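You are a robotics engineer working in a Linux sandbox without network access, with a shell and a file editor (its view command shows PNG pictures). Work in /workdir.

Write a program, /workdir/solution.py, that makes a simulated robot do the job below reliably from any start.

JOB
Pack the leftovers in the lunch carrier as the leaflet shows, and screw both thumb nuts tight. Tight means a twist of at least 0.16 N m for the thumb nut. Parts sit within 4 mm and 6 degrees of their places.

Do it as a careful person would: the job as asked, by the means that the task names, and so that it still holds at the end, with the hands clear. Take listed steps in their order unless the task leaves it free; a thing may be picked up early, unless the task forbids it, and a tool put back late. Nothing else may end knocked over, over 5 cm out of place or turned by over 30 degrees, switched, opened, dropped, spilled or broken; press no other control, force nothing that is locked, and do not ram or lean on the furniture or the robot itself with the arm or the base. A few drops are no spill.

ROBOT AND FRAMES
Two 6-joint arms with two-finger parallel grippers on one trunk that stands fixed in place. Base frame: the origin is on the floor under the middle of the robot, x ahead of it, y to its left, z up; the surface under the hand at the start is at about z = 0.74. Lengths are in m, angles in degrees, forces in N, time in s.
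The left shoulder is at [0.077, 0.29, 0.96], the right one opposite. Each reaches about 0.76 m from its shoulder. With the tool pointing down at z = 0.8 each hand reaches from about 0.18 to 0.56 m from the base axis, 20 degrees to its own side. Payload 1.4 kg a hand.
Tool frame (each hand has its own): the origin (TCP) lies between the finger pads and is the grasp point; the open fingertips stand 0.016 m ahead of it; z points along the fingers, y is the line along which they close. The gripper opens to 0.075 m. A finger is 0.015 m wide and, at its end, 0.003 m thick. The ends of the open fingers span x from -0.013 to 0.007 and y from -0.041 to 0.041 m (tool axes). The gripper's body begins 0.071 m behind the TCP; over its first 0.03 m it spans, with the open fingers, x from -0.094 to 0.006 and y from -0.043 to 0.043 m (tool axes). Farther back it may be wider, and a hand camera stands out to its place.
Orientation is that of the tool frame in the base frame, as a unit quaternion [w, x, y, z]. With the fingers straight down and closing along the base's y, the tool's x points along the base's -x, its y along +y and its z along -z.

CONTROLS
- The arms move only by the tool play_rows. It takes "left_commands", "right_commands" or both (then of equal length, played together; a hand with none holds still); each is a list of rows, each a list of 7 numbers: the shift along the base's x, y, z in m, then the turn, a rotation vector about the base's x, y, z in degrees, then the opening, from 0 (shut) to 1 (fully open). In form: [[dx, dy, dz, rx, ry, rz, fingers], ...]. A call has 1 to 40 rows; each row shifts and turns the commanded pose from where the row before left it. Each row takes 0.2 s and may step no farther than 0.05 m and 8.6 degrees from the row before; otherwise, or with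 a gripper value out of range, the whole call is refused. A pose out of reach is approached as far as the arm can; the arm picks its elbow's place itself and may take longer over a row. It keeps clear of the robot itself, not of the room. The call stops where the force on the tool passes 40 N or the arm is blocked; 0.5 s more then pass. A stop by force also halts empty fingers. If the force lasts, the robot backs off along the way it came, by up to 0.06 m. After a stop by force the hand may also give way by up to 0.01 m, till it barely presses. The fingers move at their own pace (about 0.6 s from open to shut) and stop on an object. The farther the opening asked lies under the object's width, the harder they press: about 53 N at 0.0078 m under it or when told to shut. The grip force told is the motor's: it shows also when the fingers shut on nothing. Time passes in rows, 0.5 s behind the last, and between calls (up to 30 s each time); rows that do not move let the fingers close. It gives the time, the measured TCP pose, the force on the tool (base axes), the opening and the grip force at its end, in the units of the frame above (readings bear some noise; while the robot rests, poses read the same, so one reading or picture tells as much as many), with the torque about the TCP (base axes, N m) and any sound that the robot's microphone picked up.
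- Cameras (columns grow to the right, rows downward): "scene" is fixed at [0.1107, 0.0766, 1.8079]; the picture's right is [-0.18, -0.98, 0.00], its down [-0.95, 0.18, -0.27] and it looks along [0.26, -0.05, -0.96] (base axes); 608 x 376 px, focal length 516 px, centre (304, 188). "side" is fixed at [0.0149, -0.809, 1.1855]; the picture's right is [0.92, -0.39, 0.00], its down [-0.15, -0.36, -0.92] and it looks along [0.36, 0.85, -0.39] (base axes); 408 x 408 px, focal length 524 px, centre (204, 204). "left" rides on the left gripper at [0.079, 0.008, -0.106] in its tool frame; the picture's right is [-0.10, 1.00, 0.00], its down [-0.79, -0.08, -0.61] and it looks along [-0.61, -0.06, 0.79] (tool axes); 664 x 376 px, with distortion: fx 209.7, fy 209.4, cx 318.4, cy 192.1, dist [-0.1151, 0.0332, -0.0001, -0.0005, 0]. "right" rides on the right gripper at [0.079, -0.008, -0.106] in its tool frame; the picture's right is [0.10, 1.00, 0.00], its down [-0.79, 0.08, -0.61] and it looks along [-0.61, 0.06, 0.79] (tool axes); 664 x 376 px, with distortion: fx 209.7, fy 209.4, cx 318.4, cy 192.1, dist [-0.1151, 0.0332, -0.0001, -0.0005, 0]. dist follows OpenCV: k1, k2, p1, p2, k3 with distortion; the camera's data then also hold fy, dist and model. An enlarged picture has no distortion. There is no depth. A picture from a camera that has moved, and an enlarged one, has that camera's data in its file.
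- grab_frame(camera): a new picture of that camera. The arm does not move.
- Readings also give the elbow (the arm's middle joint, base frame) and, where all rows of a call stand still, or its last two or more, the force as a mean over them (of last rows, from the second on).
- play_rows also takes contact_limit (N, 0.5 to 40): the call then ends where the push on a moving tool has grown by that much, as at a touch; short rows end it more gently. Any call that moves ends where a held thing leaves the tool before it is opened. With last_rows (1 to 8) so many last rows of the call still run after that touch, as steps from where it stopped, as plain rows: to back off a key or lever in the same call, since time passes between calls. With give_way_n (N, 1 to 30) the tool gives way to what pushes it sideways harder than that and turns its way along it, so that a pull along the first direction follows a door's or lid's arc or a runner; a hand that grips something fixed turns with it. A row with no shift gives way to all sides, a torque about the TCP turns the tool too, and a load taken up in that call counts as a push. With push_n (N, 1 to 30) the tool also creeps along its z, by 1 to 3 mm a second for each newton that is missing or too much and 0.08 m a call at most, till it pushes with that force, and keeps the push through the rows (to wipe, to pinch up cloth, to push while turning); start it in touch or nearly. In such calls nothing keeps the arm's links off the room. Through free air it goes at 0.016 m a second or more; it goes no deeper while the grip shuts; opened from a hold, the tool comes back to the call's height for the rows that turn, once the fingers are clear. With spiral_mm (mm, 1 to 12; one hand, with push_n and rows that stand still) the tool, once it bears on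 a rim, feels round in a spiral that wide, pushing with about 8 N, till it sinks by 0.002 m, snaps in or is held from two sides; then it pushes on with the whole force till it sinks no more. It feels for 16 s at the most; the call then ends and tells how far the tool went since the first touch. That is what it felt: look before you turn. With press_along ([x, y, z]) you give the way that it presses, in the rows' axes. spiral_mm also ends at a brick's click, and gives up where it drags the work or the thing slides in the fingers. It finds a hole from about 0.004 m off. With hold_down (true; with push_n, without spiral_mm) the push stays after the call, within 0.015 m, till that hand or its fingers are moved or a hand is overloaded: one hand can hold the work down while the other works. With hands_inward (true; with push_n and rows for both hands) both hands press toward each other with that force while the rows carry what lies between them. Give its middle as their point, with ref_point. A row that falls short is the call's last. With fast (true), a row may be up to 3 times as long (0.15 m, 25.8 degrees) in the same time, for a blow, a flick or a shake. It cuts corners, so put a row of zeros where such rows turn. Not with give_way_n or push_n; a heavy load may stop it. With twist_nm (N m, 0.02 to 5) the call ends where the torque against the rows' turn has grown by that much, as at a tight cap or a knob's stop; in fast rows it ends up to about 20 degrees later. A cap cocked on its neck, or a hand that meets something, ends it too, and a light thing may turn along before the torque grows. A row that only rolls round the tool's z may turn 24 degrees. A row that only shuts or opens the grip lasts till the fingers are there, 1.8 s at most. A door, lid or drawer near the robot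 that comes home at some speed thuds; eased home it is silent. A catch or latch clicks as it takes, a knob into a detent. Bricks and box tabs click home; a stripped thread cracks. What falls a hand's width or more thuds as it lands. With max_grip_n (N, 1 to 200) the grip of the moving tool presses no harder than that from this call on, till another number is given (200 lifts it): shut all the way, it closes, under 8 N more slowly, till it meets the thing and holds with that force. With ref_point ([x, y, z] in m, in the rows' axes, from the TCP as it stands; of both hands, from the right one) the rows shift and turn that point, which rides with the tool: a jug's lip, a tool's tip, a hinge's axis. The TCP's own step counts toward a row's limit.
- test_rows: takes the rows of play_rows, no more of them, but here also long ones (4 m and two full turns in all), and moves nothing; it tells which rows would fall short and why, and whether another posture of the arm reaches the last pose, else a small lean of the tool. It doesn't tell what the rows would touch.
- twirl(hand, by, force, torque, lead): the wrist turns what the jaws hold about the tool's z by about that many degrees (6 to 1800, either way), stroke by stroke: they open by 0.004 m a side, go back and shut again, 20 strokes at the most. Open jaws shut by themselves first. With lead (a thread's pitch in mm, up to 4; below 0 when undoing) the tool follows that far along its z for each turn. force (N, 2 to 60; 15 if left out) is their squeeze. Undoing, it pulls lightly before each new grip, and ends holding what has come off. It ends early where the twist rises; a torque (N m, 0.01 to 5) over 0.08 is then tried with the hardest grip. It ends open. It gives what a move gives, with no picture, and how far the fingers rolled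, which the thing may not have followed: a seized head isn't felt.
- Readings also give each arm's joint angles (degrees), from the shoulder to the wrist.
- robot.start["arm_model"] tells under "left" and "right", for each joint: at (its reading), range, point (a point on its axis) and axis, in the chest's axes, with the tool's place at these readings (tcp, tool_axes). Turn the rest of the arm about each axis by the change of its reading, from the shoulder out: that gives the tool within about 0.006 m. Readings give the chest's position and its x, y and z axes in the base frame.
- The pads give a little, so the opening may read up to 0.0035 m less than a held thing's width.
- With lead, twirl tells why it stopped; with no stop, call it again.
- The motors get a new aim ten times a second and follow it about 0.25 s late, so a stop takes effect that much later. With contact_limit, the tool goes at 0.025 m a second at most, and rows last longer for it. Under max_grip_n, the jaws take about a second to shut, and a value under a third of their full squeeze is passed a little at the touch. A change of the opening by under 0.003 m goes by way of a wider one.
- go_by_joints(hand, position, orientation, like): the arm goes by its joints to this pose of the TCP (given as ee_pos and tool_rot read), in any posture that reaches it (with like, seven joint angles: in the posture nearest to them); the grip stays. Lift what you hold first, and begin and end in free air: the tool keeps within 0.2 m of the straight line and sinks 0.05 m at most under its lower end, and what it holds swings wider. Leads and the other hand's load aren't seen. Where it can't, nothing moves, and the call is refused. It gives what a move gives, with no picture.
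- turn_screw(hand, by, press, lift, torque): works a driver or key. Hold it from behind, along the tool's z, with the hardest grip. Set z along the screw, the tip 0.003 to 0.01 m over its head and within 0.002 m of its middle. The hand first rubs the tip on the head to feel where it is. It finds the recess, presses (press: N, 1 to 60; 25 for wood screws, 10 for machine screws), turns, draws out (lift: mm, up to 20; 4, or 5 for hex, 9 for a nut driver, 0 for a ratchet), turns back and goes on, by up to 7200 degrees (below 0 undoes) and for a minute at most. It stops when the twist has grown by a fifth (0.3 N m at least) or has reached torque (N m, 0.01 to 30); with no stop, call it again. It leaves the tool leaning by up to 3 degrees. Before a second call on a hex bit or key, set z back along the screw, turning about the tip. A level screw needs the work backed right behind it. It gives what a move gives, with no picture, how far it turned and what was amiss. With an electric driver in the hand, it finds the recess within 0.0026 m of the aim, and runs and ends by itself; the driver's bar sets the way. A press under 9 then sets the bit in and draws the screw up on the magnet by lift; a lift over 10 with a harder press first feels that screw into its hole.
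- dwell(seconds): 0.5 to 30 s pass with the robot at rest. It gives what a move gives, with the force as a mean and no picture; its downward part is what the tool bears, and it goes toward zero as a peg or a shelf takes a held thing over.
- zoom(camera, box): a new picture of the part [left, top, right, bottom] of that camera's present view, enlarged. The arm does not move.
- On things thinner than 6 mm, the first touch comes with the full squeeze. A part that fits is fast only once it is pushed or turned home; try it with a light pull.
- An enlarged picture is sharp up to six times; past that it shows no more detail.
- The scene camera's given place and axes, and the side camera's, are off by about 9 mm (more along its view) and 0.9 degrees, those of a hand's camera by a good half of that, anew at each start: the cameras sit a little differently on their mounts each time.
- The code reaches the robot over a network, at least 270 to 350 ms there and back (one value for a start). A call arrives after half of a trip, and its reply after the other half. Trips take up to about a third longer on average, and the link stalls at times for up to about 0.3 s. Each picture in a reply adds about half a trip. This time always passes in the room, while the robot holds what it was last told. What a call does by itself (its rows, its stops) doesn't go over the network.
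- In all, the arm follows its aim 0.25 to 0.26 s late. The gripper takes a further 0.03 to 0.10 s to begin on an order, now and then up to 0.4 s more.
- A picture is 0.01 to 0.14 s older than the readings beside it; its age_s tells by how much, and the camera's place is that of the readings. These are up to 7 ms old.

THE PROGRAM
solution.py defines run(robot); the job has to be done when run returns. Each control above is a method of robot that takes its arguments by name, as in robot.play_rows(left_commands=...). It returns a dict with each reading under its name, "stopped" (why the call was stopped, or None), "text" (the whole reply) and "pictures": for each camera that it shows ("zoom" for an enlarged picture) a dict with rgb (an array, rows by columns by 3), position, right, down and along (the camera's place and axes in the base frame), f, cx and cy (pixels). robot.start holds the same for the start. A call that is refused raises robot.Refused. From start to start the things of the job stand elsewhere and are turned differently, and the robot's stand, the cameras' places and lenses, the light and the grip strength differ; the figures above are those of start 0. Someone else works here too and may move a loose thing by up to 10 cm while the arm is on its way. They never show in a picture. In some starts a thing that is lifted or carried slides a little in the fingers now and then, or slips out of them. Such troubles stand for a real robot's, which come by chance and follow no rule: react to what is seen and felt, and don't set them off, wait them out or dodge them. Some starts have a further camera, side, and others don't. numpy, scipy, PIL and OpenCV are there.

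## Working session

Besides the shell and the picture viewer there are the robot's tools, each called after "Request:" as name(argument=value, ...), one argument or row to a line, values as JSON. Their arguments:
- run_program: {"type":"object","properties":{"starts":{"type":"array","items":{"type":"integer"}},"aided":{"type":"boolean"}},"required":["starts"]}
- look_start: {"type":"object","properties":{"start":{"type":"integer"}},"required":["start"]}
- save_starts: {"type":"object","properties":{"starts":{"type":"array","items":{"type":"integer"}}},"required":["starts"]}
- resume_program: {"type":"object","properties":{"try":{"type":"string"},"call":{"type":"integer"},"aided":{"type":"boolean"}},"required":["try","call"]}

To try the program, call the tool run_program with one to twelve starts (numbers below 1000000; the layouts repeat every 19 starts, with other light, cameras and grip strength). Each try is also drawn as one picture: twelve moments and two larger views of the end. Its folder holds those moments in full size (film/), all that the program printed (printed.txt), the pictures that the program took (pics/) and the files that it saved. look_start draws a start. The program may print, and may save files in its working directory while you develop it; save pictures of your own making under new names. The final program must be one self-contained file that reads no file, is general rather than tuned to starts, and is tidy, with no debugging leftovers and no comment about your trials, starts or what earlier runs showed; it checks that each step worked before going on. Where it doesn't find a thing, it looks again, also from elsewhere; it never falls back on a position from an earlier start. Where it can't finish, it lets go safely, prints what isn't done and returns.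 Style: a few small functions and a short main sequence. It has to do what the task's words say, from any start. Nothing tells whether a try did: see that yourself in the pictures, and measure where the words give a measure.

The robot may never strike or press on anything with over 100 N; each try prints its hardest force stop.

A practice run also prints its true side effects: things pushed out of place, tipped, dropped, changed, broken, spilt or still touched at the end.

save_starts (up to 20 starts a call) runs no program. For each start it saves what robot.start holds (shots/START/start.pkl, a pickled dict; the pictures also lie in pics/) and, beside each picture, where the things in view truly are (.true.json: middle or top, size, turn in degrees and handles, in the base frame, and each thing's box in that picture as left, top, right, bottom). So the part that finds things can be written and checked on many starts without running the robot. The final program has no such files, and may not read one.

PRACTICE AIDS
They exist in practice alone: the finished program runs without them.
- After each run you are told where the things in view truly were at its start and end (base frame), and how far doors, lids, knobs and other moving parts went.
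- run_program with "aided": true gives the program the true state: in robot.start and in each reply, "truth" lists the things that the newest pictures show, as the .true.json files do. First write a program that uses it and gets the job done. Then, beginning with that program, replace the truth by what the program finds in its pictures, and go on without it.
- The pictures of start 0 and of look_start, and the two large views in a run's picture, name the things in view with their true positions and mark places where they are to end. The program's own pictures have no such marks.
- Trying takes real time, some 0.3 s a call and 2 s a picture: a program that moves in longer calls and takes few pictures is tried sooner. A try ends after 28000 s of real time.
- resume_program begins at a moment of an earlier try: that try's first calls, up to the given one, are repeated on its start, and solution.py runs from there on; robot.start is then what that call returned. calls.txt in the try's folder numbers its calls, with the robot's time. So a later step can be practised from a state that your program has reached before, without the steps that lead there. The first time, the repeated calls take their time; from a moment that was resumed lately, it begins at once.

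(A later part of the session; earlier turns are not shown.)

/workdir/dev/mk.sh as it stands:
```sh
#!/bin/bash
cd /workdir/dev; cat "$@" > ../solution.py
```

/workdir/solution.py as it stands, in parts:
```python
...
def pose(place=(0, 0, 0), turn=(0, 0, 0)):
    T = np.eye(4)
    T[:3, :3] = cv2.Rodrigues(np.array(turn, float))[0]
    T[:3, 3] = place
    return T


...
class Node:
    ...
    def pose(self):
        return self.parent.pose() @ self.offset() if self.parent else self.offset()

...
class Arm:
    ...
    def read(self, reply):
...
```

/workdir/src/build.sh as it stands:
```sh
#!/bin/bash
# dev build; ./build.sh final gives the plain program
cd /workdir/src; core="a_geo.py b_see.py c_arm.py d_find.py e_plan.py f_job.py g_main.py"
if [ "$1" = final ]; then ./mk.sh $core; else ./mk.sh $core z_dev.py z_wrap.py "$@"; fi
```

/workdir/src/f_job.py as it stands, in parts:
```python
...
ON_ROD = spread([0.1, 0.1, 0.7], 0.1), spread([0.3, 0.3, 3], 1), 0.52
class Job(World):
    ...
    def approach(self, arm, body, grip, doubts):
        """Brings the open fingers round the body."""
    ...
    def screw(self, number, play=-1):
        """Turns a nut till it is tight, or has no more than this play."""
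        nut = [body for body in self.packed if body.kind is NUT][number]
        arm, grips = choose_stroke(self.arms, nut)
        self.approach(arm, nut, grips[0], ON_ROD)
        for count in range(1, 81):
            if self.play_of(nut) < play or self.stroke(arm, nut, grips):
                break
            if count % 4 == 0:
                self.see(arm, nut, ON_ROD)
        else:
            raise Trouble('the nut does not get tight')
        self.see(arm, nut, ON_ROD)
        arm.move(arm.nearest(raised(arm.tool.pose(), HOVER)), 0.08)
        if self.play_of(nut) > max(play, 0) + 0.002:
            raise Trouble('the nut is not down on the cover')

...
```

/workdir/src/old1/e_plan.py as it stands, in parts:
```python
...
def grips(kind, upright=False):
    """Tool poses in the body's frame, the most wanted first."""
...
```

```bash
cd /workdir/src; cat c_arm.py d_find.py e_plan.py
```

```text
# Moving: the arms are soft and sticky, so each move is read back and corrected.

JOINTS = [0, 1, 3, 4, 5, 6]
FRICTION = np.array([0.46, 0.92, 0.68, 0.62, 0.55, 0.72]) * DEG
QUIVER = FRICTION * [1, 1, -1, 1, 0.8, 0.65]
STIFFNESS = np.array([80, 80, 80, 12, 12, 11])
CLEAR = 0.97
FLEX = spread(1.5, 0.4)


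class Linkage(Node):
    """The chain from the shoulder to the tool; its errors are the zeros of the joints."""

    def __init__(self, world, start, hand):
        model, chest = start['arm_model'][hand], pose(start['chest position'])
        chest[:3, :3] = np.transpose(start['chest axes'])
        shoulder = pose(model['point'][0])
        self.zero, self.limits = (np.array(model[key])[JOINTS] * DEG for key in ('at', 'range'))
        self.pivots = apply(inv(shoulder), model['point'])[JOINTS]
        axes = np.array(model['axis'])[JOINTS]
        self.axes = axes / norm(axes, axis=1)[:, None]
        self.tool = inv(shoulder) @ pose(model['tcp'], turn_of(np.transpose(model['tool_axes'])))
        self.mount, self.q = chest @ shoulder, self.zero
        super().__init__(world, Node(world, None, self.mount, spread(4, 0.8)), None, np.repeat([1.3, 2.3], 3) * DEG)

    def forward(self, q):
        """The tool's pose from the shoulder, and the twists of the joints."""
        T, axes, pivots = np.eye(4), [], []
        for pivot, axis, angle in zip(self.pivots, self.axes, q - self.zero):
            axes.append(T[:3, :3] @ axis)
            pivots.append(apply(T, pivot))
            link = pose(turn=axis * angle)
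            link[:3, 3] = pivot - link[:3, :3] @ pivot
            T = T @ link
        return T @ self.tool, np.c_[np.cross(pivots, axes), axes].T

    def inverse(self, goal, q=None):
        """Joint angles for a pose from the shoulder, or None if the arm is too short."""
        if q is None:
            _, bearing, _, heading, _, _ = polar(goal)
            q = np.r_[bearing * self.axes[0, 2], self.zero[1:5], -heading * self.axes[0, 2]]
        for _ in range(30):
            T, J = self.forward(q)
            J[:3] += np.cross(J[3:].T, T[:3, 3]).T
            error = np.r_[goal[:3, 3] - T[:3, 3], turn_of(goal @ inv(T))]
            if np.abs(error).max() < 2e-5:
                return q
            step = np.linalg.solve(J.T @ J + 1e-6 * np.eye(6), J.T @ error)
            q = q + step * min(1, 0.4 / np.abs(step).max())
        return None

    def offset(self):
        return self.forward(self.q + self.world.x[self.slot])[0]

    def twists(self):
        return adjoint(self.parent.pose()) @ self.forward(self.q + self.world.x[self.slot])[1]


def polar(T):
    """A tool pose as radius, bearing, height, heading from the bearing, side lean and lean."""
    bearing = np.arctan2(T[1, 3], T[0, 3])
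    angles = Rotation.from_matrix((spin(-bearing) @ T @ pose(turn=[0, np.pi, 0]))[:3, :3]).as_euler('ZXY')
    return np.r_[np.hypot(T[0, 3], T[1, 3]), bearing, T[2, 3], angles]


def from_polar(v):
    hand = pose([v[0], 0, v[2]], Rotation.from_euler('ZXY', v[3:]).as_rotvec())
    return spin(v[1]) @ hand @ pose(turn=[0, np.pi, 0])


class Arm:
    def __init__(self, world, robot, hand):
        self.world, self.robot, self.hand = world, robot, hand
        self.side = 1 if hand == 'left' else -1
        self.links = Linkage(world, robot.start, hand)
        self.tool = Node(world, self.links, np.eye(4), FLEX)
        self.read(robot.start)
        self.camera = Camera(world, robot, hand, self.tool)
        self.command, self.bias, self.opening = self.links.q, np.zeros(6), 0.075
        self.load, self.idle_twists, self.finger_views = None, [], 0

    def read(self, reply):
        w, x, y, z = reply[self.hand + '_tool_rot']
        T = pose(reply[self.hand + '_ee_pos'], Rotation.from_quat([x, y, z, w]).as_rotvec())
        angles = np.array(reply[self.hand + '_joint angles'])[JOINTS] * DEG
        q = self.links.inverse(inv(self.links.mount) @ T, angles)
        q = angles if q is None else (q + angles) / 2
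        keep = np.exp(-0.01 - norm(q - self.links.q) ** 2)
        self.tool.forget(keep, FLEX * np.sqrt(1 - keep ** 2))
        self.links.q, self.width, self.twist = q, reply[self.hand + '_width'], reply[self.hand + '_ft_torque'][2]

    def solve(self, goal):
        """The readings at which the tool is truly at the goal, or None."""
        q = self.links.inverse(inv(self.links.parent.pose()) @ goal @ inv(self.tool.offset()))
        return None if q is None else q - self.world.x[self.links.slot]

    def reach(self, goal):
        q = self.solve(goal)
        if q is None or np.abs(q - np.clip(q, *self.links.limits.T)).max() > 1 * DEG:
            raise Trouble(f'the {self.hand} arm does not reach')
        return q

    def learn(self, error):
        """Keeps track of how far the joints stay off their command."""
        self.bias = np.clip(self.bias + error, -2.5 * DEG, 2.5 * DEG)

    def margin(self, goal, bend=20 * DEG):
        """How far the joints stay from their limits, and the elbow from its least bend, at the goal."""
        q = self.solve(goal)
        if q is None:
            return -np.pi
        return min((q - self.links.limits[:, 0]).min(), (self.links.limits[:, 1] - q).min(), q[2] - bend)

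    def nearest(self, goal):
        """The goal, drawn toward the shoulder as far as the arm needs to reach it."""
        inward = (self.links.mount - goal)[:3, 3] * [1, 1, 0]
        options = (pose(inward * share) @ goal for share in np.arange(0, 0.4, 0.02))
        return next((T for T in options if self.margin(T) > 3 * DEG), goal)

    def play(self, path, **options):
        """Commands a path of joint angles; tells whether it was played to its end."""
        poses = [self.links.mount @ self.links.forward(q)[0] for q in [self.command, *path]]
        rows = []
        for a, b in zip(poses, poses[1:]):
            shift, turn = b[:3, 3] - a[:3, 3], turn_of(b @ inv(a)) / DEG
            count = int(max(norm(shift) / 0.049, norm(turn) / 8.5)) + 1
            rows += [np.r_[shift / count, turn / count, self.opening / 0.075].tolist()] * count
        self.command = path[-1]
        for first in range(0, len(rows), 40):
            reply = self.robot.play_rows(**{self.hand + '_commands': rows[first:first + 40]}, **options)
            self.read(reply)
            if reply['stopped']:
                self.command = self.links.q
                if 'twist_nm' in options and 'torque grew' in reply['stopped']:
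                    return False
                raise Trouble(f"the {self.hand} arm was stopped: {reply['stopped']}")
        return True

    def droop(self, q):
        """How far the joints give under the load."""
        if not self.load:
            return np.zeros(6)
        T, J = self.links.forward(q)
        weight = [0, 0, -9.81 * self.load.kind.mass]
        return J.T @ np.r_[weight, np.cross(apply(T @ self.load.offset(), [0, 0, 0.012]), weight)] / STIFFNESS

    def route(self, a, b, shares):
        """Poses on an arc round the shoulder, bent inward as far as hand and load need to pass the leaflet."""
        points = np.vstack([HAND, *fingers(self.opening)])
        if self.load:
            points = np.vstack([points, apply(inv(self.tool.pose()), extent(self.load))])
        for bend in np.linspace(0, 0.4, 9) * a[0] * abs(b[1] - a[1]):
            poses = [from_polar(a + share * (b - a) - np.eye(6)[0] * bend * np.sin(np.pi * share)) for share in shares]
            rooms = [self.world.room(apply(self.links.mount @ T, points)) for T in poses]
            if min(rooms) > min(rooms[0], rooms[-1], 0.03) - 0.005:
                break
        return poses

    def move(self, goal, speed=0.18, quiver=False, borne=True):
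        """Moves to the goal. A quiver, which dies away at the end, keeps the joints from sticking short of it."""
        target = self.reach(goal)
        A, B = (self.links.forward(q)[0] for q in (self.command, target + self.bias - self.droop(target) * borne))
        a, b = polar(A), polar(B)
        if self.load:
            speed = min(speed, 0.04 / self.load.kind.mass)
        count = int(max(norm(B[:3, 3] - A[:3, 3]) / speed * 5, norm((b - a)[[1, 3, 4, 5]]) / DEG / 6)) + 2
        path = [self.command]
        for T in self.route(a, b, (1 - np.cos(np.pi * np.arange(count + 1) / count)) / 2)[1:]:
            q = self.links.inverse(T, path[-1])
            path.append(path[-1] if q is None else q)
        path = np.array(path[1:] + path[-1:] * 10 * quiver)
        if quiver:
            left = np.arange(len(path))[::-1, None]
            path += (-1) ** left * np.interp(left, [0, 1, 10], [0, 0.6, 2.2]) * QUIVER
        self.play(np.clip(path, *(self.links.limits + [0.3 * DEG, -0.3 * DEG]).T))
        return target - self.links.q

    def settle(self, goal, within=0.0015, speed=0.08):
        """Comes to rest at the goal in free air."""
        for _ in range(4):
            self.learn(0.7 * self.move(goal, speed, quiver=True))
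            error = inv(goal) @ self.tool.pose()
            if norm(error[:3, 3]) + 0.05 * norm(turn_of(error)) < within:
                break

    def swing(self, goals, opening, rest=0, **options):
        """Sets the fingers, follows the goals with each joint led by its friction, and rests for some rows."""
        path = np.array([self.reach(goal) for goal in goals])
        steps = np.diff(path, axis=0)
        path = list(path[1:] + self.bias + FRICTION * np.tanh(50 * steps / np.abs(steps).max()))
        self.opening = opening
        return self.play([self.command] * 2 + path + path[-1:] * rest, **options)

    def grip(self, opening, force=200):
        self.opening = opening
        self.play([self.command] * 2, max_grip_n=force)

    def holds(self, body):
        return self.opening == 0 and abs(self.width - body.kind.width) < 0.0028

    def travel(self, goal, height=CLEAR):
        """Up, across at this height or more, and to a stop over the goal."""
        here = self.tool.pose()
        if here[2, 3] < height - 0.01:
            self.move(self.nearest(raised(here, height - here[2, 3])))
        self.move(self.nearest(raised(goal, max(height - goal[2, 3], 0))))

    def park(self):
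        rest = grip_at([0.15, self.side * 0.53, CLEAR], self.side * 60, 10)
        if norm((rest - self.tool.pose())[:3, 3]) > 0.06:
            self.travel(rest)

    def shoot(self, bodies=None):
        """A picture of the hand camera, with the gripper blanked out."""
        picture = self.camera.shoot(bodies and np.vstack([extent(body) for body in bodies]))
        palm = box((-0.09, 0.014), (-0.07, 0.07), (-0.052, -0.07))
        for corners in [finger[piece] for finger in fingers(self.width) for piece in FINGER_PIECES] + [palm]:
            hull = cv2.convexHull(picture.project(apply(self.tool.pose(), corners)).astype(np.int32))
            cv2.fillPoly(picture.clear, [hull], 0)
            cv2.polylines(picture.clear, [hull], True, 0, int(picture.focal[0] / 50) + 2)
        return picture

    def find_fingers(self):
        """Learns from the outline of the fingers how the camera sits on the hand."""
        edges = finger_outline(self.width)
        picture = self.camera.shoot(apply(self.tool.pose(), edges))
        for _ in range(3):
            self.camera.forget(1, spread([5, 5, 9], [0.1, 0.1, 0.6]))
            match = self.world.fit(picture, {self.tool: edges})
        self.finger_views += match > 0.6


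def extent(body):
    return apply(body.pose(), np.vstack([apply(s.at, c) for s in body.solids for c in s.circles]))


# Finding: rims are sought in the picture as it would look from straight above.

GRID = np.stack(np.meshgrid(np.arange(0.18, 0.72, 0.001), np.arange(-0.53, 0.6, 0.001), indexing='ij'), -1)
UNSEEN = pose([0, 0, -10])
ON_TABLE, PROPPED = spread([30, 30, 0.2], [0.1, 0.1, 5]), spread([30, 30, 10], 5)
TILTS = [np.zeros(3)] + [0.45 * np.array([np.cos(a), np.sin(a), 0]) for a in np.arange(6) * np.pi / 3]


def rim_places(picture, solid):
    """The likeliest poses on the table for a body with this top rim."""
    pixels = picture.project(np.dstack([GRID, np.full(GRID.shape[:2], TABLE + solid.high)]))
    field = soften(edge_field(sample(picture.log, pixels), 1.2)) * picture.shows(pixels)
    yaws = np.arange(0, np.pi, 12 * DEG if np.ptp(solid.radius) else np.pi)
    scores, half = [], int(solid.radius[0] * 1000) + 5
    for yaw in yaws:
        z = (np.arange(-half, half + 1)[:, None] + 1j * np.arange(-half, half + 1)) / 1000 / np.exp(1j * yaw) + 1e-9
        u, v = z.real / solid.radius[0], z.imag / solid.radius[1]
        ring = np.exp(-0.5 * ((np.hypot(u, v) - 1) * solid.radius[1] / 0.0008) ** 2)
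        normal = np.angle(u / solid.radius[0] + 1j * v / solid.radius[1]) + yaw
        scores.append(-fftconvolve(field, ring * np.exp(2j * normal) / ring.sum(), 'same').real)
    best = np.max(scores, axis=0)
    peaks = np.argwhere((best == maximum_filter(best, 25)) & (best > 0.2))
    peaks = sorted(map(tuple, peaks), key=lambda peak: -best[peak])[:8]
    return [pose([*GRID[peak], TABLE], [0, 0, yaws[np.argmax([s[peak] for s in scores])]]) for peak in peaks]


def colour_fits(picture, kind, T):
    if not kind.hues:
        return True
    ring = apply(T, Cylinder.circle([0.009] * 2, 0.016) if kind.round else Cylinder.circle([0.046] * 2, 0.038))
    far_side = ring[(ring - T[:3, 3])[:, :2] @ (T - picture.camera.pose())[:2, 3] >= 0]
    colour = np.median(sample(picture.rgb, picture.project(far_side)[None]), axis=1, keepdims=True)
    hue, saturation, _ = cv2.cvtColor(np.float32(colour / 255), cv2.COLOR_RGB2HSV)[0, 0]
    low, high = kind.hues
    return (hue - low) % 360 < high - low and saturation > 0.2


def best_yaw(trial, body, picture):
    def match(yaw):
        body.local = start @ spin(yaw)
        edges = trial.visible(body, picture)
        edges = edges[norm(edges[:, 0, :2], axis=1) > 0.05]
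        if len(edges) < 10:
            return 0
        pixels, normals, _, _ = trial.linearise(picture, {body: edges})
        return picture.contrast(pixels[:, None], normals, 1).sum() / (len(edges) + 30)

    start = body.local
    coarse = max(np.arange(0, 180, 3) * DEG, key=match)
    return start @ spin(max(coarse + np.arange(-1, 2) * DEG, key=match))


def examine(picture, kind, T, tilt=None):
    """Match and pose of a body that seems to stand at T; with a tilt, of one that is propped up by another."""
    trial, view = World(), copy.copy(picture)
    view.camera = Node(trial, None, picture.camera.pose(), spread(0, 0))
    body = Node(trial, None, T, spread([3, 3, 0.2], [0.1, 0.1, 4]), kind)
    if tilt is not None:
        top = apply(T, [0, 0, kind.solids[0].high])
        ray = view.camera.pose()[:3, 3] - top
        sight = pose(top, np.cross([0, 0, 1], ray / norm(ray)))
        body.attach(Node(trial, None, sight @ pose([0, 0, 0.03], tilt), spread([2, 2, 15], [9, 9, 0])), inv(sight) @ T, spread(0, 0))
    if not kind.round:
        body.solids = kind.solids[:1]
        if trial.observe(view, [body], least=0) < kind.match - 0.1:
            return 0, T
        body.attach(None, body.pose(), spread([1, 1, 0.2], [0.1, 0.1, 2]) if tilt is None else spread(1, 2))
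        body.solids = kind.solids
        body.local = best_yaw(trial, body, view)
    return trial.observe(view, [body], least=0) - 0.03 * (tilt is not None), body.pose()


def sightings(picture, kind, taken, fallen):
    """Match, pose and picture for each free place where the picture may show a body of this kind."""
    for guess in rim_places(picture, kind.solids[0]):
        rim = picture.project(apply(guess, kind.solids[0].circles[0]))
        if picture.shows(rim).mean() > 0.8 and not overlaps(kind, guess, taken):
            match, T = max((examine(picture, kind, guess, tilt) for tilt in [None] + TILTS * fallen), key=lambda s: s[0])
            if match > kind.match and colour_fits(picture, kind, T):
                outline = np.vstack([apply(T @ s.at, c) for s in kind.solids for c in s.circles])
                yield match * picture.shows(picture.project(outline)).mean() ** 2, T, picture


def find_leaflet(picture, frame):
    """The middle of the foot of the leaflet, which leans back somewhere behind the frame."""
    corners = np.array([[0, -0.21, 0], [0, 0.21, 0], [0.068, 0.21, 0.296], [0.068, -0.21, 0.296]])
    sides = np.roll(corners, -1, 0) - corners
    edges = (corners + np.linspace(0.02, 0.98, 30)[:, None, None] * sides).reshape(-1, 3)
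    places = frame[:3, 3] + box(np.arange(0.05, 0.2, 0.003), np.arange(-0.15, 0.15, 0.003), [0])
    along = picture.project(places.mean(0) + edges + np.tile(sides, (30, 1)) / 100) - picture.project(places.mean(0) + edges)
    normals = along[:, ::-1] * [1, -1] / norm(along, axis=1)[:, None]
    return places[picture.contrast(picture.project(edges[:, None] + places), normals, 1.5).sum(0).argmax()]


def clearance(points, bodies):
    """The least distance from the points to the bodies."""
    return min([solid.distance(apply(inv(body.pose()), points)).min() for body in bodies for solid in body.solids] + [1])


def gap(kind, T, bodies):
    """The room between the bodies and the footprint of a body of this kind at T."""
    points = np.vstack([apply(T @ s.at, s.circles[0][::2] * [size, size, 1]) for s in kind.solids for size in (1, 0.5)])
    return min(clearance(points * [1, 1, 0] + [0, 0, TABLE + z], bodies) for z in (0.004, 0.013, 0.032))


def overlaps(kind, T, bodies):
    return clearance([T[:3, 3] + [0, 0, 0.005]], bodies) < kind.solids[0].radius.min() - 0.01


def hidden(point, eye, bodies):
    """Whether any of the bodies stands between the eye and the point."""
    return any(solid.moved(body.pose()).hides([point], eye, 0)[0] for body in bodies for solid in body.solids)


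def laden(body):
    """The kind of the body, with the solids of all that it carries."""
    carried = [solid.moved(b.offset()) for b in body.world.bodies if b.parent is body for solid in b.solids]
    return replace(body.kind, solids=body.solids + carried)


def locate(world, pictures, bodies):
    """Seeks the bodies on the table and gives those that were not found."""
    for body in bodies:
        body.attach(None, UNSEEN, ON_TABLE)
    taken, seen, found = [body for body in world.bodies if body not in bodies], {}, {}
    for body in sorted(bodies, key=lambda b: b not in world.fallen):
        if body.kind not in seen:
            seen[body.kind] = [s for p in pictures for s in sightings(p, laden(body), taken, body in world.fallen)]
        for _, T, picture in sorted(seen[body.kind], key=lambda s: -s[0]):
            top, eye = apply(T, [0, 0, body.solids[0].high]), picture.camera.pose()[:3, 3]
            if not overlaps(body.kind, T, taken) and not hidden(top, eye, taken):
                body.attach(None, T, ON_TABLE if abs(T[2, 3] - TABLE) < 0.002 and T[2, 2] > 0.999 else PROPPED)
                taken.append(body)
                found[body] = picture
                break
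    outlines = {body: world.visible(body, picture, taken) for body, picture in found.items()}
    for picture in pictures:
        world.fit(picture, {b: outlines[b] for b in found if found[b] is picture}, least=0, within=0.001)
    for body in found:
        body.forget(1, spread([1, 1, 0], [0, 0, 3]))
    return [body for body in bodies if body not in found]


# Planning: which arm takes a body, by which grip, and where on the table there is room.

HAND = np.vstack([box(np.linspace(-0.094, 0.006, 11), np.linspace(-0.043, 0.043, 10), [-0.062, -0.1]),
                  box(np.linspace(0.02, 0.1, 9), [-0.015, 0, 0.015], [-0.1]),
                  box(np.linspace(-0.1, 0.012, 7), np.linspace(-0.06, 0.06, 7), [-0.15, -0.2]),
                  *(np.linspace([-0.025, y, -0.008], [-0.095, y, -0.055], 9) for y in (-0.01, 0.01))])
WRIST_MOTOR = box([-0.06, -0.087], [-0.02, 0, 0.02], [-0.14, -0.166])
SIGHT = np.linspace([0.02, 0, -0.02], [0.079, 0, -0.106], 12)
HOVER = 0.05
STEP = 3.75


def ease(arm, body, place, grip):
    """Above 0 where the arm has this grip on the body at this place with room to spare; about 1 at the best."""
    tool = place @ grip
    margin = arm.margin(tool, 32 * DEG)
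    lift = max(HOVER, TABLE + ABOVE_RODS - place[2, 3]) if place[2, 3] > TABLE + 0.005 else HOVER
    if margin < 0 or (margin := min(margin, arm.margin(raised(tool, lift)))) < 0:
        return -1
    if arm.margin(arm.nearest(raised(tool, CLEAR - tool[2, 3]))) < 3 * DEG:
        return -1
    edges = [(f[:, None] + f).reshape(-1, 3) / 2 for f in fingers(body.kind.opening)]
    motor = apply(pose([-0.044, 0, 0], [0, 0, arm.solve(tool)[5]]), WRIST_MOTOR)
    points = apply(tool, np.vstack([HAND, motor, SIGHT, *edges]))
    obstacles = [b for b in arm.world.bodies if b is not body and
                 (norm((b.pose() - place)[:2, 3]) > 0.02 or (b.kind, body.kind) == (FRAME, LID))]
    room = min(clearance(points, obstacles), arm.world.room(points), apply(tool, HAND)[:, 2].min() - TABLE)
    score = min(margin / (12 * DEG), (room - 0.002) / 0.016, 1) + 0.1 * min(margin / (40 * DEG), 1)
    return score * arm.world.random.uniform(1 - arm.world.waver, 1)


def best_turn(arm, body, place, grip):
    """The ease and the angle of the best among the turns that leave the body as it is."""
    turns = np.arange(0, 360, 15 if body.kind.round else 180) * DEG
    return max((ease(arm, body, place @ spin(turn), grip), turn) for turn in turns)


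def ways_to_take(arms, body):
    ways = []
    for arm, (rank, grip) in itertools.product(arms, enumerate(body.kind.grips)):
        taking, turn = best_turn(arm, body, body.pose(), grip)
        if taking > 0.15:
            ways.append((taking, rank, arm, grip, turn))
    return ways


def choose(ways, body, end, slack):
    """The best arm, grip and turn about the end pose for taking the body there, or None.

    A plan has to be easy, or at most this slack less so than the easiest of the ways to take the body."""
    plans, least = [], min(0.55, max((way[0] for way in ways), default=0) - slack)
    for taking, rank, arm, grip, turn in ways:
        giving, end_turn = best_turn(arm, body, end, grip)
        if min(taking, giving) > max(least, 0.1):
            quality = min(taking, giving) + 0.1 * (taking + giving) - 0.03 * rank
            plans.append((quality, (arm, spin(turn) @ grip, spin(end_turn - turn))))
    return max(plans, key=lambda plan: plan[0], default=(0, None))[1]


def choose_stroke(arms, nut):
    """The best arm to turn the nut, and its grips along a quarter turn clockwise."""
    plans = []
    for arm, lean in itertools.product(arms, (30, 38)):
        grips = [grip_at([0, 0, 0.013], heading, lean) for heading in np.arange(450, -1, -STEP)]
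        eases = [ease(arm, nut, nut.pose(), grip) for grip in grips[::4]]
        plans += [(min(eases[i:i + 7]) - lean / 80, arm, grips[4 * i:4 * i + 25]) for i in range(24)]
    quality, arm, grips = max(plans, key=lambda plan: plan[0])
    if quality < -0.3:
        raise Trouble('no hand has room to turn the nut')
    return arm, grips


def comfort(arms, place):
    """How well both arms work across the rods of a frame at this place."""
    return min(max(arm.margin(place @ grip_at([0, 0, 0.19], heading, 30)) for heading in (-90, 90)) for arm in arms)


def berth(body):
    """The free room that the fingers need round a body on the table."""
    return 0.035 if body.kind is NUT else 0.015
```

```bash
cd /workdir/src; cat z_dev.py z_wrap.py mk.sh
```

```text
import pickle, time, builtins
tilt_of = lambda T: np.arccos(min(T[2, 2], 1))
def log(*a):
    with open('notes.txt', 'a') as f: builtins.print(*a, file=f)
def print(*a):
    builtins.print(len(CALLS) - 1, *a); log(len(CALLS) - 1, *a)
CALLS = []; OBS = []; CTX = {}; POINTS = {}
class Recorder:
    def __init__(s, robot):
        s._r = robot; s.start = s.last = robot.start; s.Refused = robot.Refused; s.truth = robot.start.get('truth'); s.t = 0
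        CALLS.append(('start', {}, robot.start))
    def __getattr__(s, name):
        def call(**kw):
            r = getattr(s._r, name)(**kw)
            CALLS.append((name, kw, r)); s.truth = r.get('truth'); s.t = r.get('time_s', s.t); s.last = r if 'time_s' in r else s.last
            odd = [(k, v) for k, v in r.items() if 'reach' in k or 'heard' in k or 'short' in k]
            if odd or (r.get('stopped') and 'torque grew' not in r['stopped']): log('  !', len(CALLS) - 1, name, r.get('stopped'), odd)
            return r
        return call
def dev_dump():
    pickle.dump(dict(calls=CALLS, obs=OBS, points=POINTS), open('log.pkl', 'wb'))
NAME={'frame':'carrier frame','red tier':'fried rice tier','yellow tier':'chicken tier','green tier':'broccoli tier','lid':'inner lid','cover':'carrier cover','nut':'thumb nut'}
def nodes_of(w):
    nodes = {}
    for a in w.arms:
        nodes.update({a.hand + '.base': a.links.parent, a.hand + '.tool': a.tool, a.hand + '.cam': a.camera})
    nodes['scene'] = w.scene
    nodes.update({i: b for i, b in enumerate(w.bodies)})
    return nodes
def state_of(w):
    nodes = nodes_of(w); name = {id(n): k for k, n in nodes.items()}
    return name, dict(x=w.x.copy(), P=w.P.astype(np.float64).copy(), q=[a.links.q.copy() for a in w.arms], width=[a.width for a in w.arms],
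                local={k: (n.local.copy(), name.get(id(n.parent))) for k, n in nodes.items()},
                arms=[dict(command=a.command.copy(), bias=a.bias.copy(), opening=a.opening, idle_twists=list(a.idle_twists), finger_views=a.finger_views) for a in w.arms],
                loads=[name.get(id(a.load)) for a in w.arms], packed=[name[id(b)] for b in w.packed], homes={name[id(b)]: T for b, T in w.homes.items()}, seats={name[id(b)]: T for b, T in w.seats.items()}, leaflet=w.leaflet, table=w.table, fallen=[name[id(b)] for b in w.fallen])
def put_state(w, st):
    nodes = nodes_of(w)
    for i, a in enumerate(w.arms):
        a.links.q = st['q'][i]; a.width = st['width'][i]
        if 'arms' in st: a.__dict__.update(st['arms'][i]); a.load = nodes.get(st['loads'][i])
    for k, (loc, par) in st['local'].items():
        nodes[k].local = loc
        if isinstance(k, int): nodes[k].parent = nodes.get(par)
    w.x = st['x'].copy(); w.P = st['P'].copy()
    if 'arms' in st: w.packed = [nodes[k] for k in st['packed']]; w.leaflet = st['leaflet']; w.table = st['table']
    for key in ('homes', 'seats'): setattr(w, key, {nodes[k]: T for k, T in st.get(key, {}).items()})
    w.fallen = [nodes[k] for k in st.get('fallen', [])]
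    return nodes
def checkpoint(w, name):
    POINTS[len(CALLS) - 1] = state_of(w)[1]; log('##', len(CALLS) - 1, name)
_fit = World.fit
def fit_logged(w, picture, outlines, *a, **k):
    if not hasattr(w, 'arms') or not CALLS: return _fit(w, picture, outlines, *a, **k)
    name, st = state_of(w); ok = sum(map(len, outlines.values())) >= 15
    before = w.linearise(picture, outlines)[0] if ok else np.zeros((0, 2))
    m = _fit(w, picture, outlines, *a, **k)
    after = w.linearise(picture, outlines)[0] if ok else before
    call = max(i for i, c in enumerate(CALLS) if c[0] in ('zoom', 'grab_frame') and list(c[2]['pictures'].values())[0]['rgb'] is picture.rgb)
    if outlines: OBS.append(dict(call=call, state=st, bodies=[name[id(b)] for b in outlines], kinds=[b.kind and b.kind.name for b in outlines], cam=name[id(picture.camera)], match=m, before=before, after=after, x=w.x.copy(), clear=np.packbits(picture.clear), k=k))
    CTX.setdefault('m', []).append(m)
    return m
World.fit = fit_logged
def true_of(r, body):
    tr = [t for t in r.truth or [] if t['name'] == NAME[body.kind.name]]
    return min(tr, key=lambda t: norm(body.pose()[:3, 3] - t['centre'])) if tr else None
def note(tag, arm, body, goal=None, error=None):
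    r = arm.robot; s = '%3d %4.0fs %-9s' % (len(CALLS) - 1, r.t, tag)
    if goal is not None: error = inv(goal) @ arm.tool.pose()
    if error is not None: s += ' err %5.1f %5.1f %5.1f r %4.1f %4.1f %4.1f' % (*error[:3, 3] * 1000, *turn_of(error) / DEG)
    if CTX.get('m'): s += ' m ' + ' '.join('%d' % (100 * m) for m in CTX.pop('m')[-3:])
    t = true_of(r, body); f = true_of(r, arm.world.frame); T = body.pose()
    if t:
        s += ' | z %.3f t %s' % (t['foot_top_z'][0], t['tilt'])
        s += ' xy %s' % (np.round((np.array(t['centre']) - f['centre'])[:2] * 1000).astype(int) if f and body.kind is not FRAME else t['centre'][:2]) + ' y %d' % t['yaw']
    log(s, 'est %.4f t %.1f' % (T[2, 3], tilt_of(T) / DEG), 'w %.1f' % (arm.width * 1000))
def tell(tag, arm, nut):
    r = arm.robot; T = arm.tool.pose(); w = arm.world; s = ''
    t, f, c = true_of(r, nut), true_of(r, w.frame), true_of(r, w.bodies[3])
    if t and f and c: s = '| %.3f %d fr %s %d cov %d' % (t['foot_top_z'][0], t['yaw'], f['centre'][:2], f['yaw'], c['tilt'])
    log(len(CALLS) - 1, tag, '%4.1f %4.1f %4.1f' % tuple((apply(T, [-0.001, 0, 0.009]) - apply(nut.pose(), [0, 0, 0.013])) * 1000), 'hd %.1f w %.1f Tz %.2f' % (np.arctan2(-T[0, 1], T[1, 1]) / DEG, arm.width * 1000, arm.twist), s, 'STOP' * bool(r.last['stopped']))

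def _wrap(cls, name, before=None, after=None):
    f = getattr(cls, name)
    def g(s, *a, **k):
        if before: before(s, *a, **k)
        r = f(s, *a, **k)
        if after: after(s, r, *a, **k)
        return r
    setattr(cls, name, g)
_lean = lambda grip: round(np.degrees(np.arccos(-grip[2, 2])))
_wrap(Job, 'approach', after=lambda s, r, arm, body, grip, d: note('at grip', arm, body, body.pose() @ grip))
_wrap(Job, 'pick', lambda s, arm, body, grip: log('pack', body, arm.hand, np.round(grip[:3, 3], 3), _lean(grip)), lambda s, r, arm, body, grip: note('lifted', arm, body, error=grip @ body.offset()))
_wrap(Job, 'put_on_table', lambda s, arm, body, goal: log('shift', body, arm.hand, np.round(goal[:2, 3], 3)))
_wrap(Job, 'set_down', after=lambda s, r, arm, body, goal, parent=None: note('released', arm, body, error=inv(goal) @ body.pose()))
_wrap(Job, 'align', after=lambda s, r, arm, body, seat, within: note('align', arm, body, error=inv(s.frame.pose() @ seat) @ body.pose()))
_wrap(Job, 'lower', after=lambda s, r, arm, body, seat, lead=0: note('lower', arm, body, error=inv(s.frame.pose() @ seat) @ body.pose()))
_wrap(Job, 'attempt', lambda s, step, *a: checkpoint(s, step.__name__ + ' ' + ' '.join(getattr(x, 'name', str(x) if np.isscalar(x) else '') for x in a)))
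_wrap(Job, 'screw', lambda s, n, *a: (CTX.update(nut=[b for b in s.packed if b.kind is NUT][n]), log('screw', n)))
_wrap(Job, 'see', after=lambda s, r, arm, body, doubts, *a, **k: doubts is ON_ROD and note('play %.1f' % (1000 * s.play_of(body)), arm, body))
_wrap(Arm, 'swing', after=lambda s, r, goals, opening, rest=0, **k: k and tell('fwd ' if 'twist_nm' in k else 'c 0.0 %.2f' % (s.twist - np.median(s.idle_twists or [0.15])), s, CTX['nut']))
_run = run
def run(robot):
    try: _run(Recorder(robot))
    finally: dev_dump()
#!/bin/bash
cd /workdir/src; cat "$@" > ../solution.py; python3 -c "import ast;ast.parse(open('/workdir/solution.py').read())"
```

```bash
cd /workdir/src; python3 - <<'E'
s=open('f_job.py').read()
old="""        self.approach(arm, nut, grips[0], ON_ROD)
        for count in range(1, 81):
            if self.play_of"""
new="""        for count in range(1, 81):
            if norm((nut.pose() @ grips[0] - arm.tool.pose())[:3, 3]) > 0.011:
                self.approach(arm, nut, grips[0], ON_ROD)
            if self.play_of"""
assert old in s
open('f_job.py','w').write(s.replace(old,new))
E
./build.sh; wc -l ../solution.py; df -h /workdir | tail -1; du -sh /workdir/runs
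```

```text
1329 ../solution.py
/dev/vda        252G   14G   69G  17% /
12G	/workdir/runs
```

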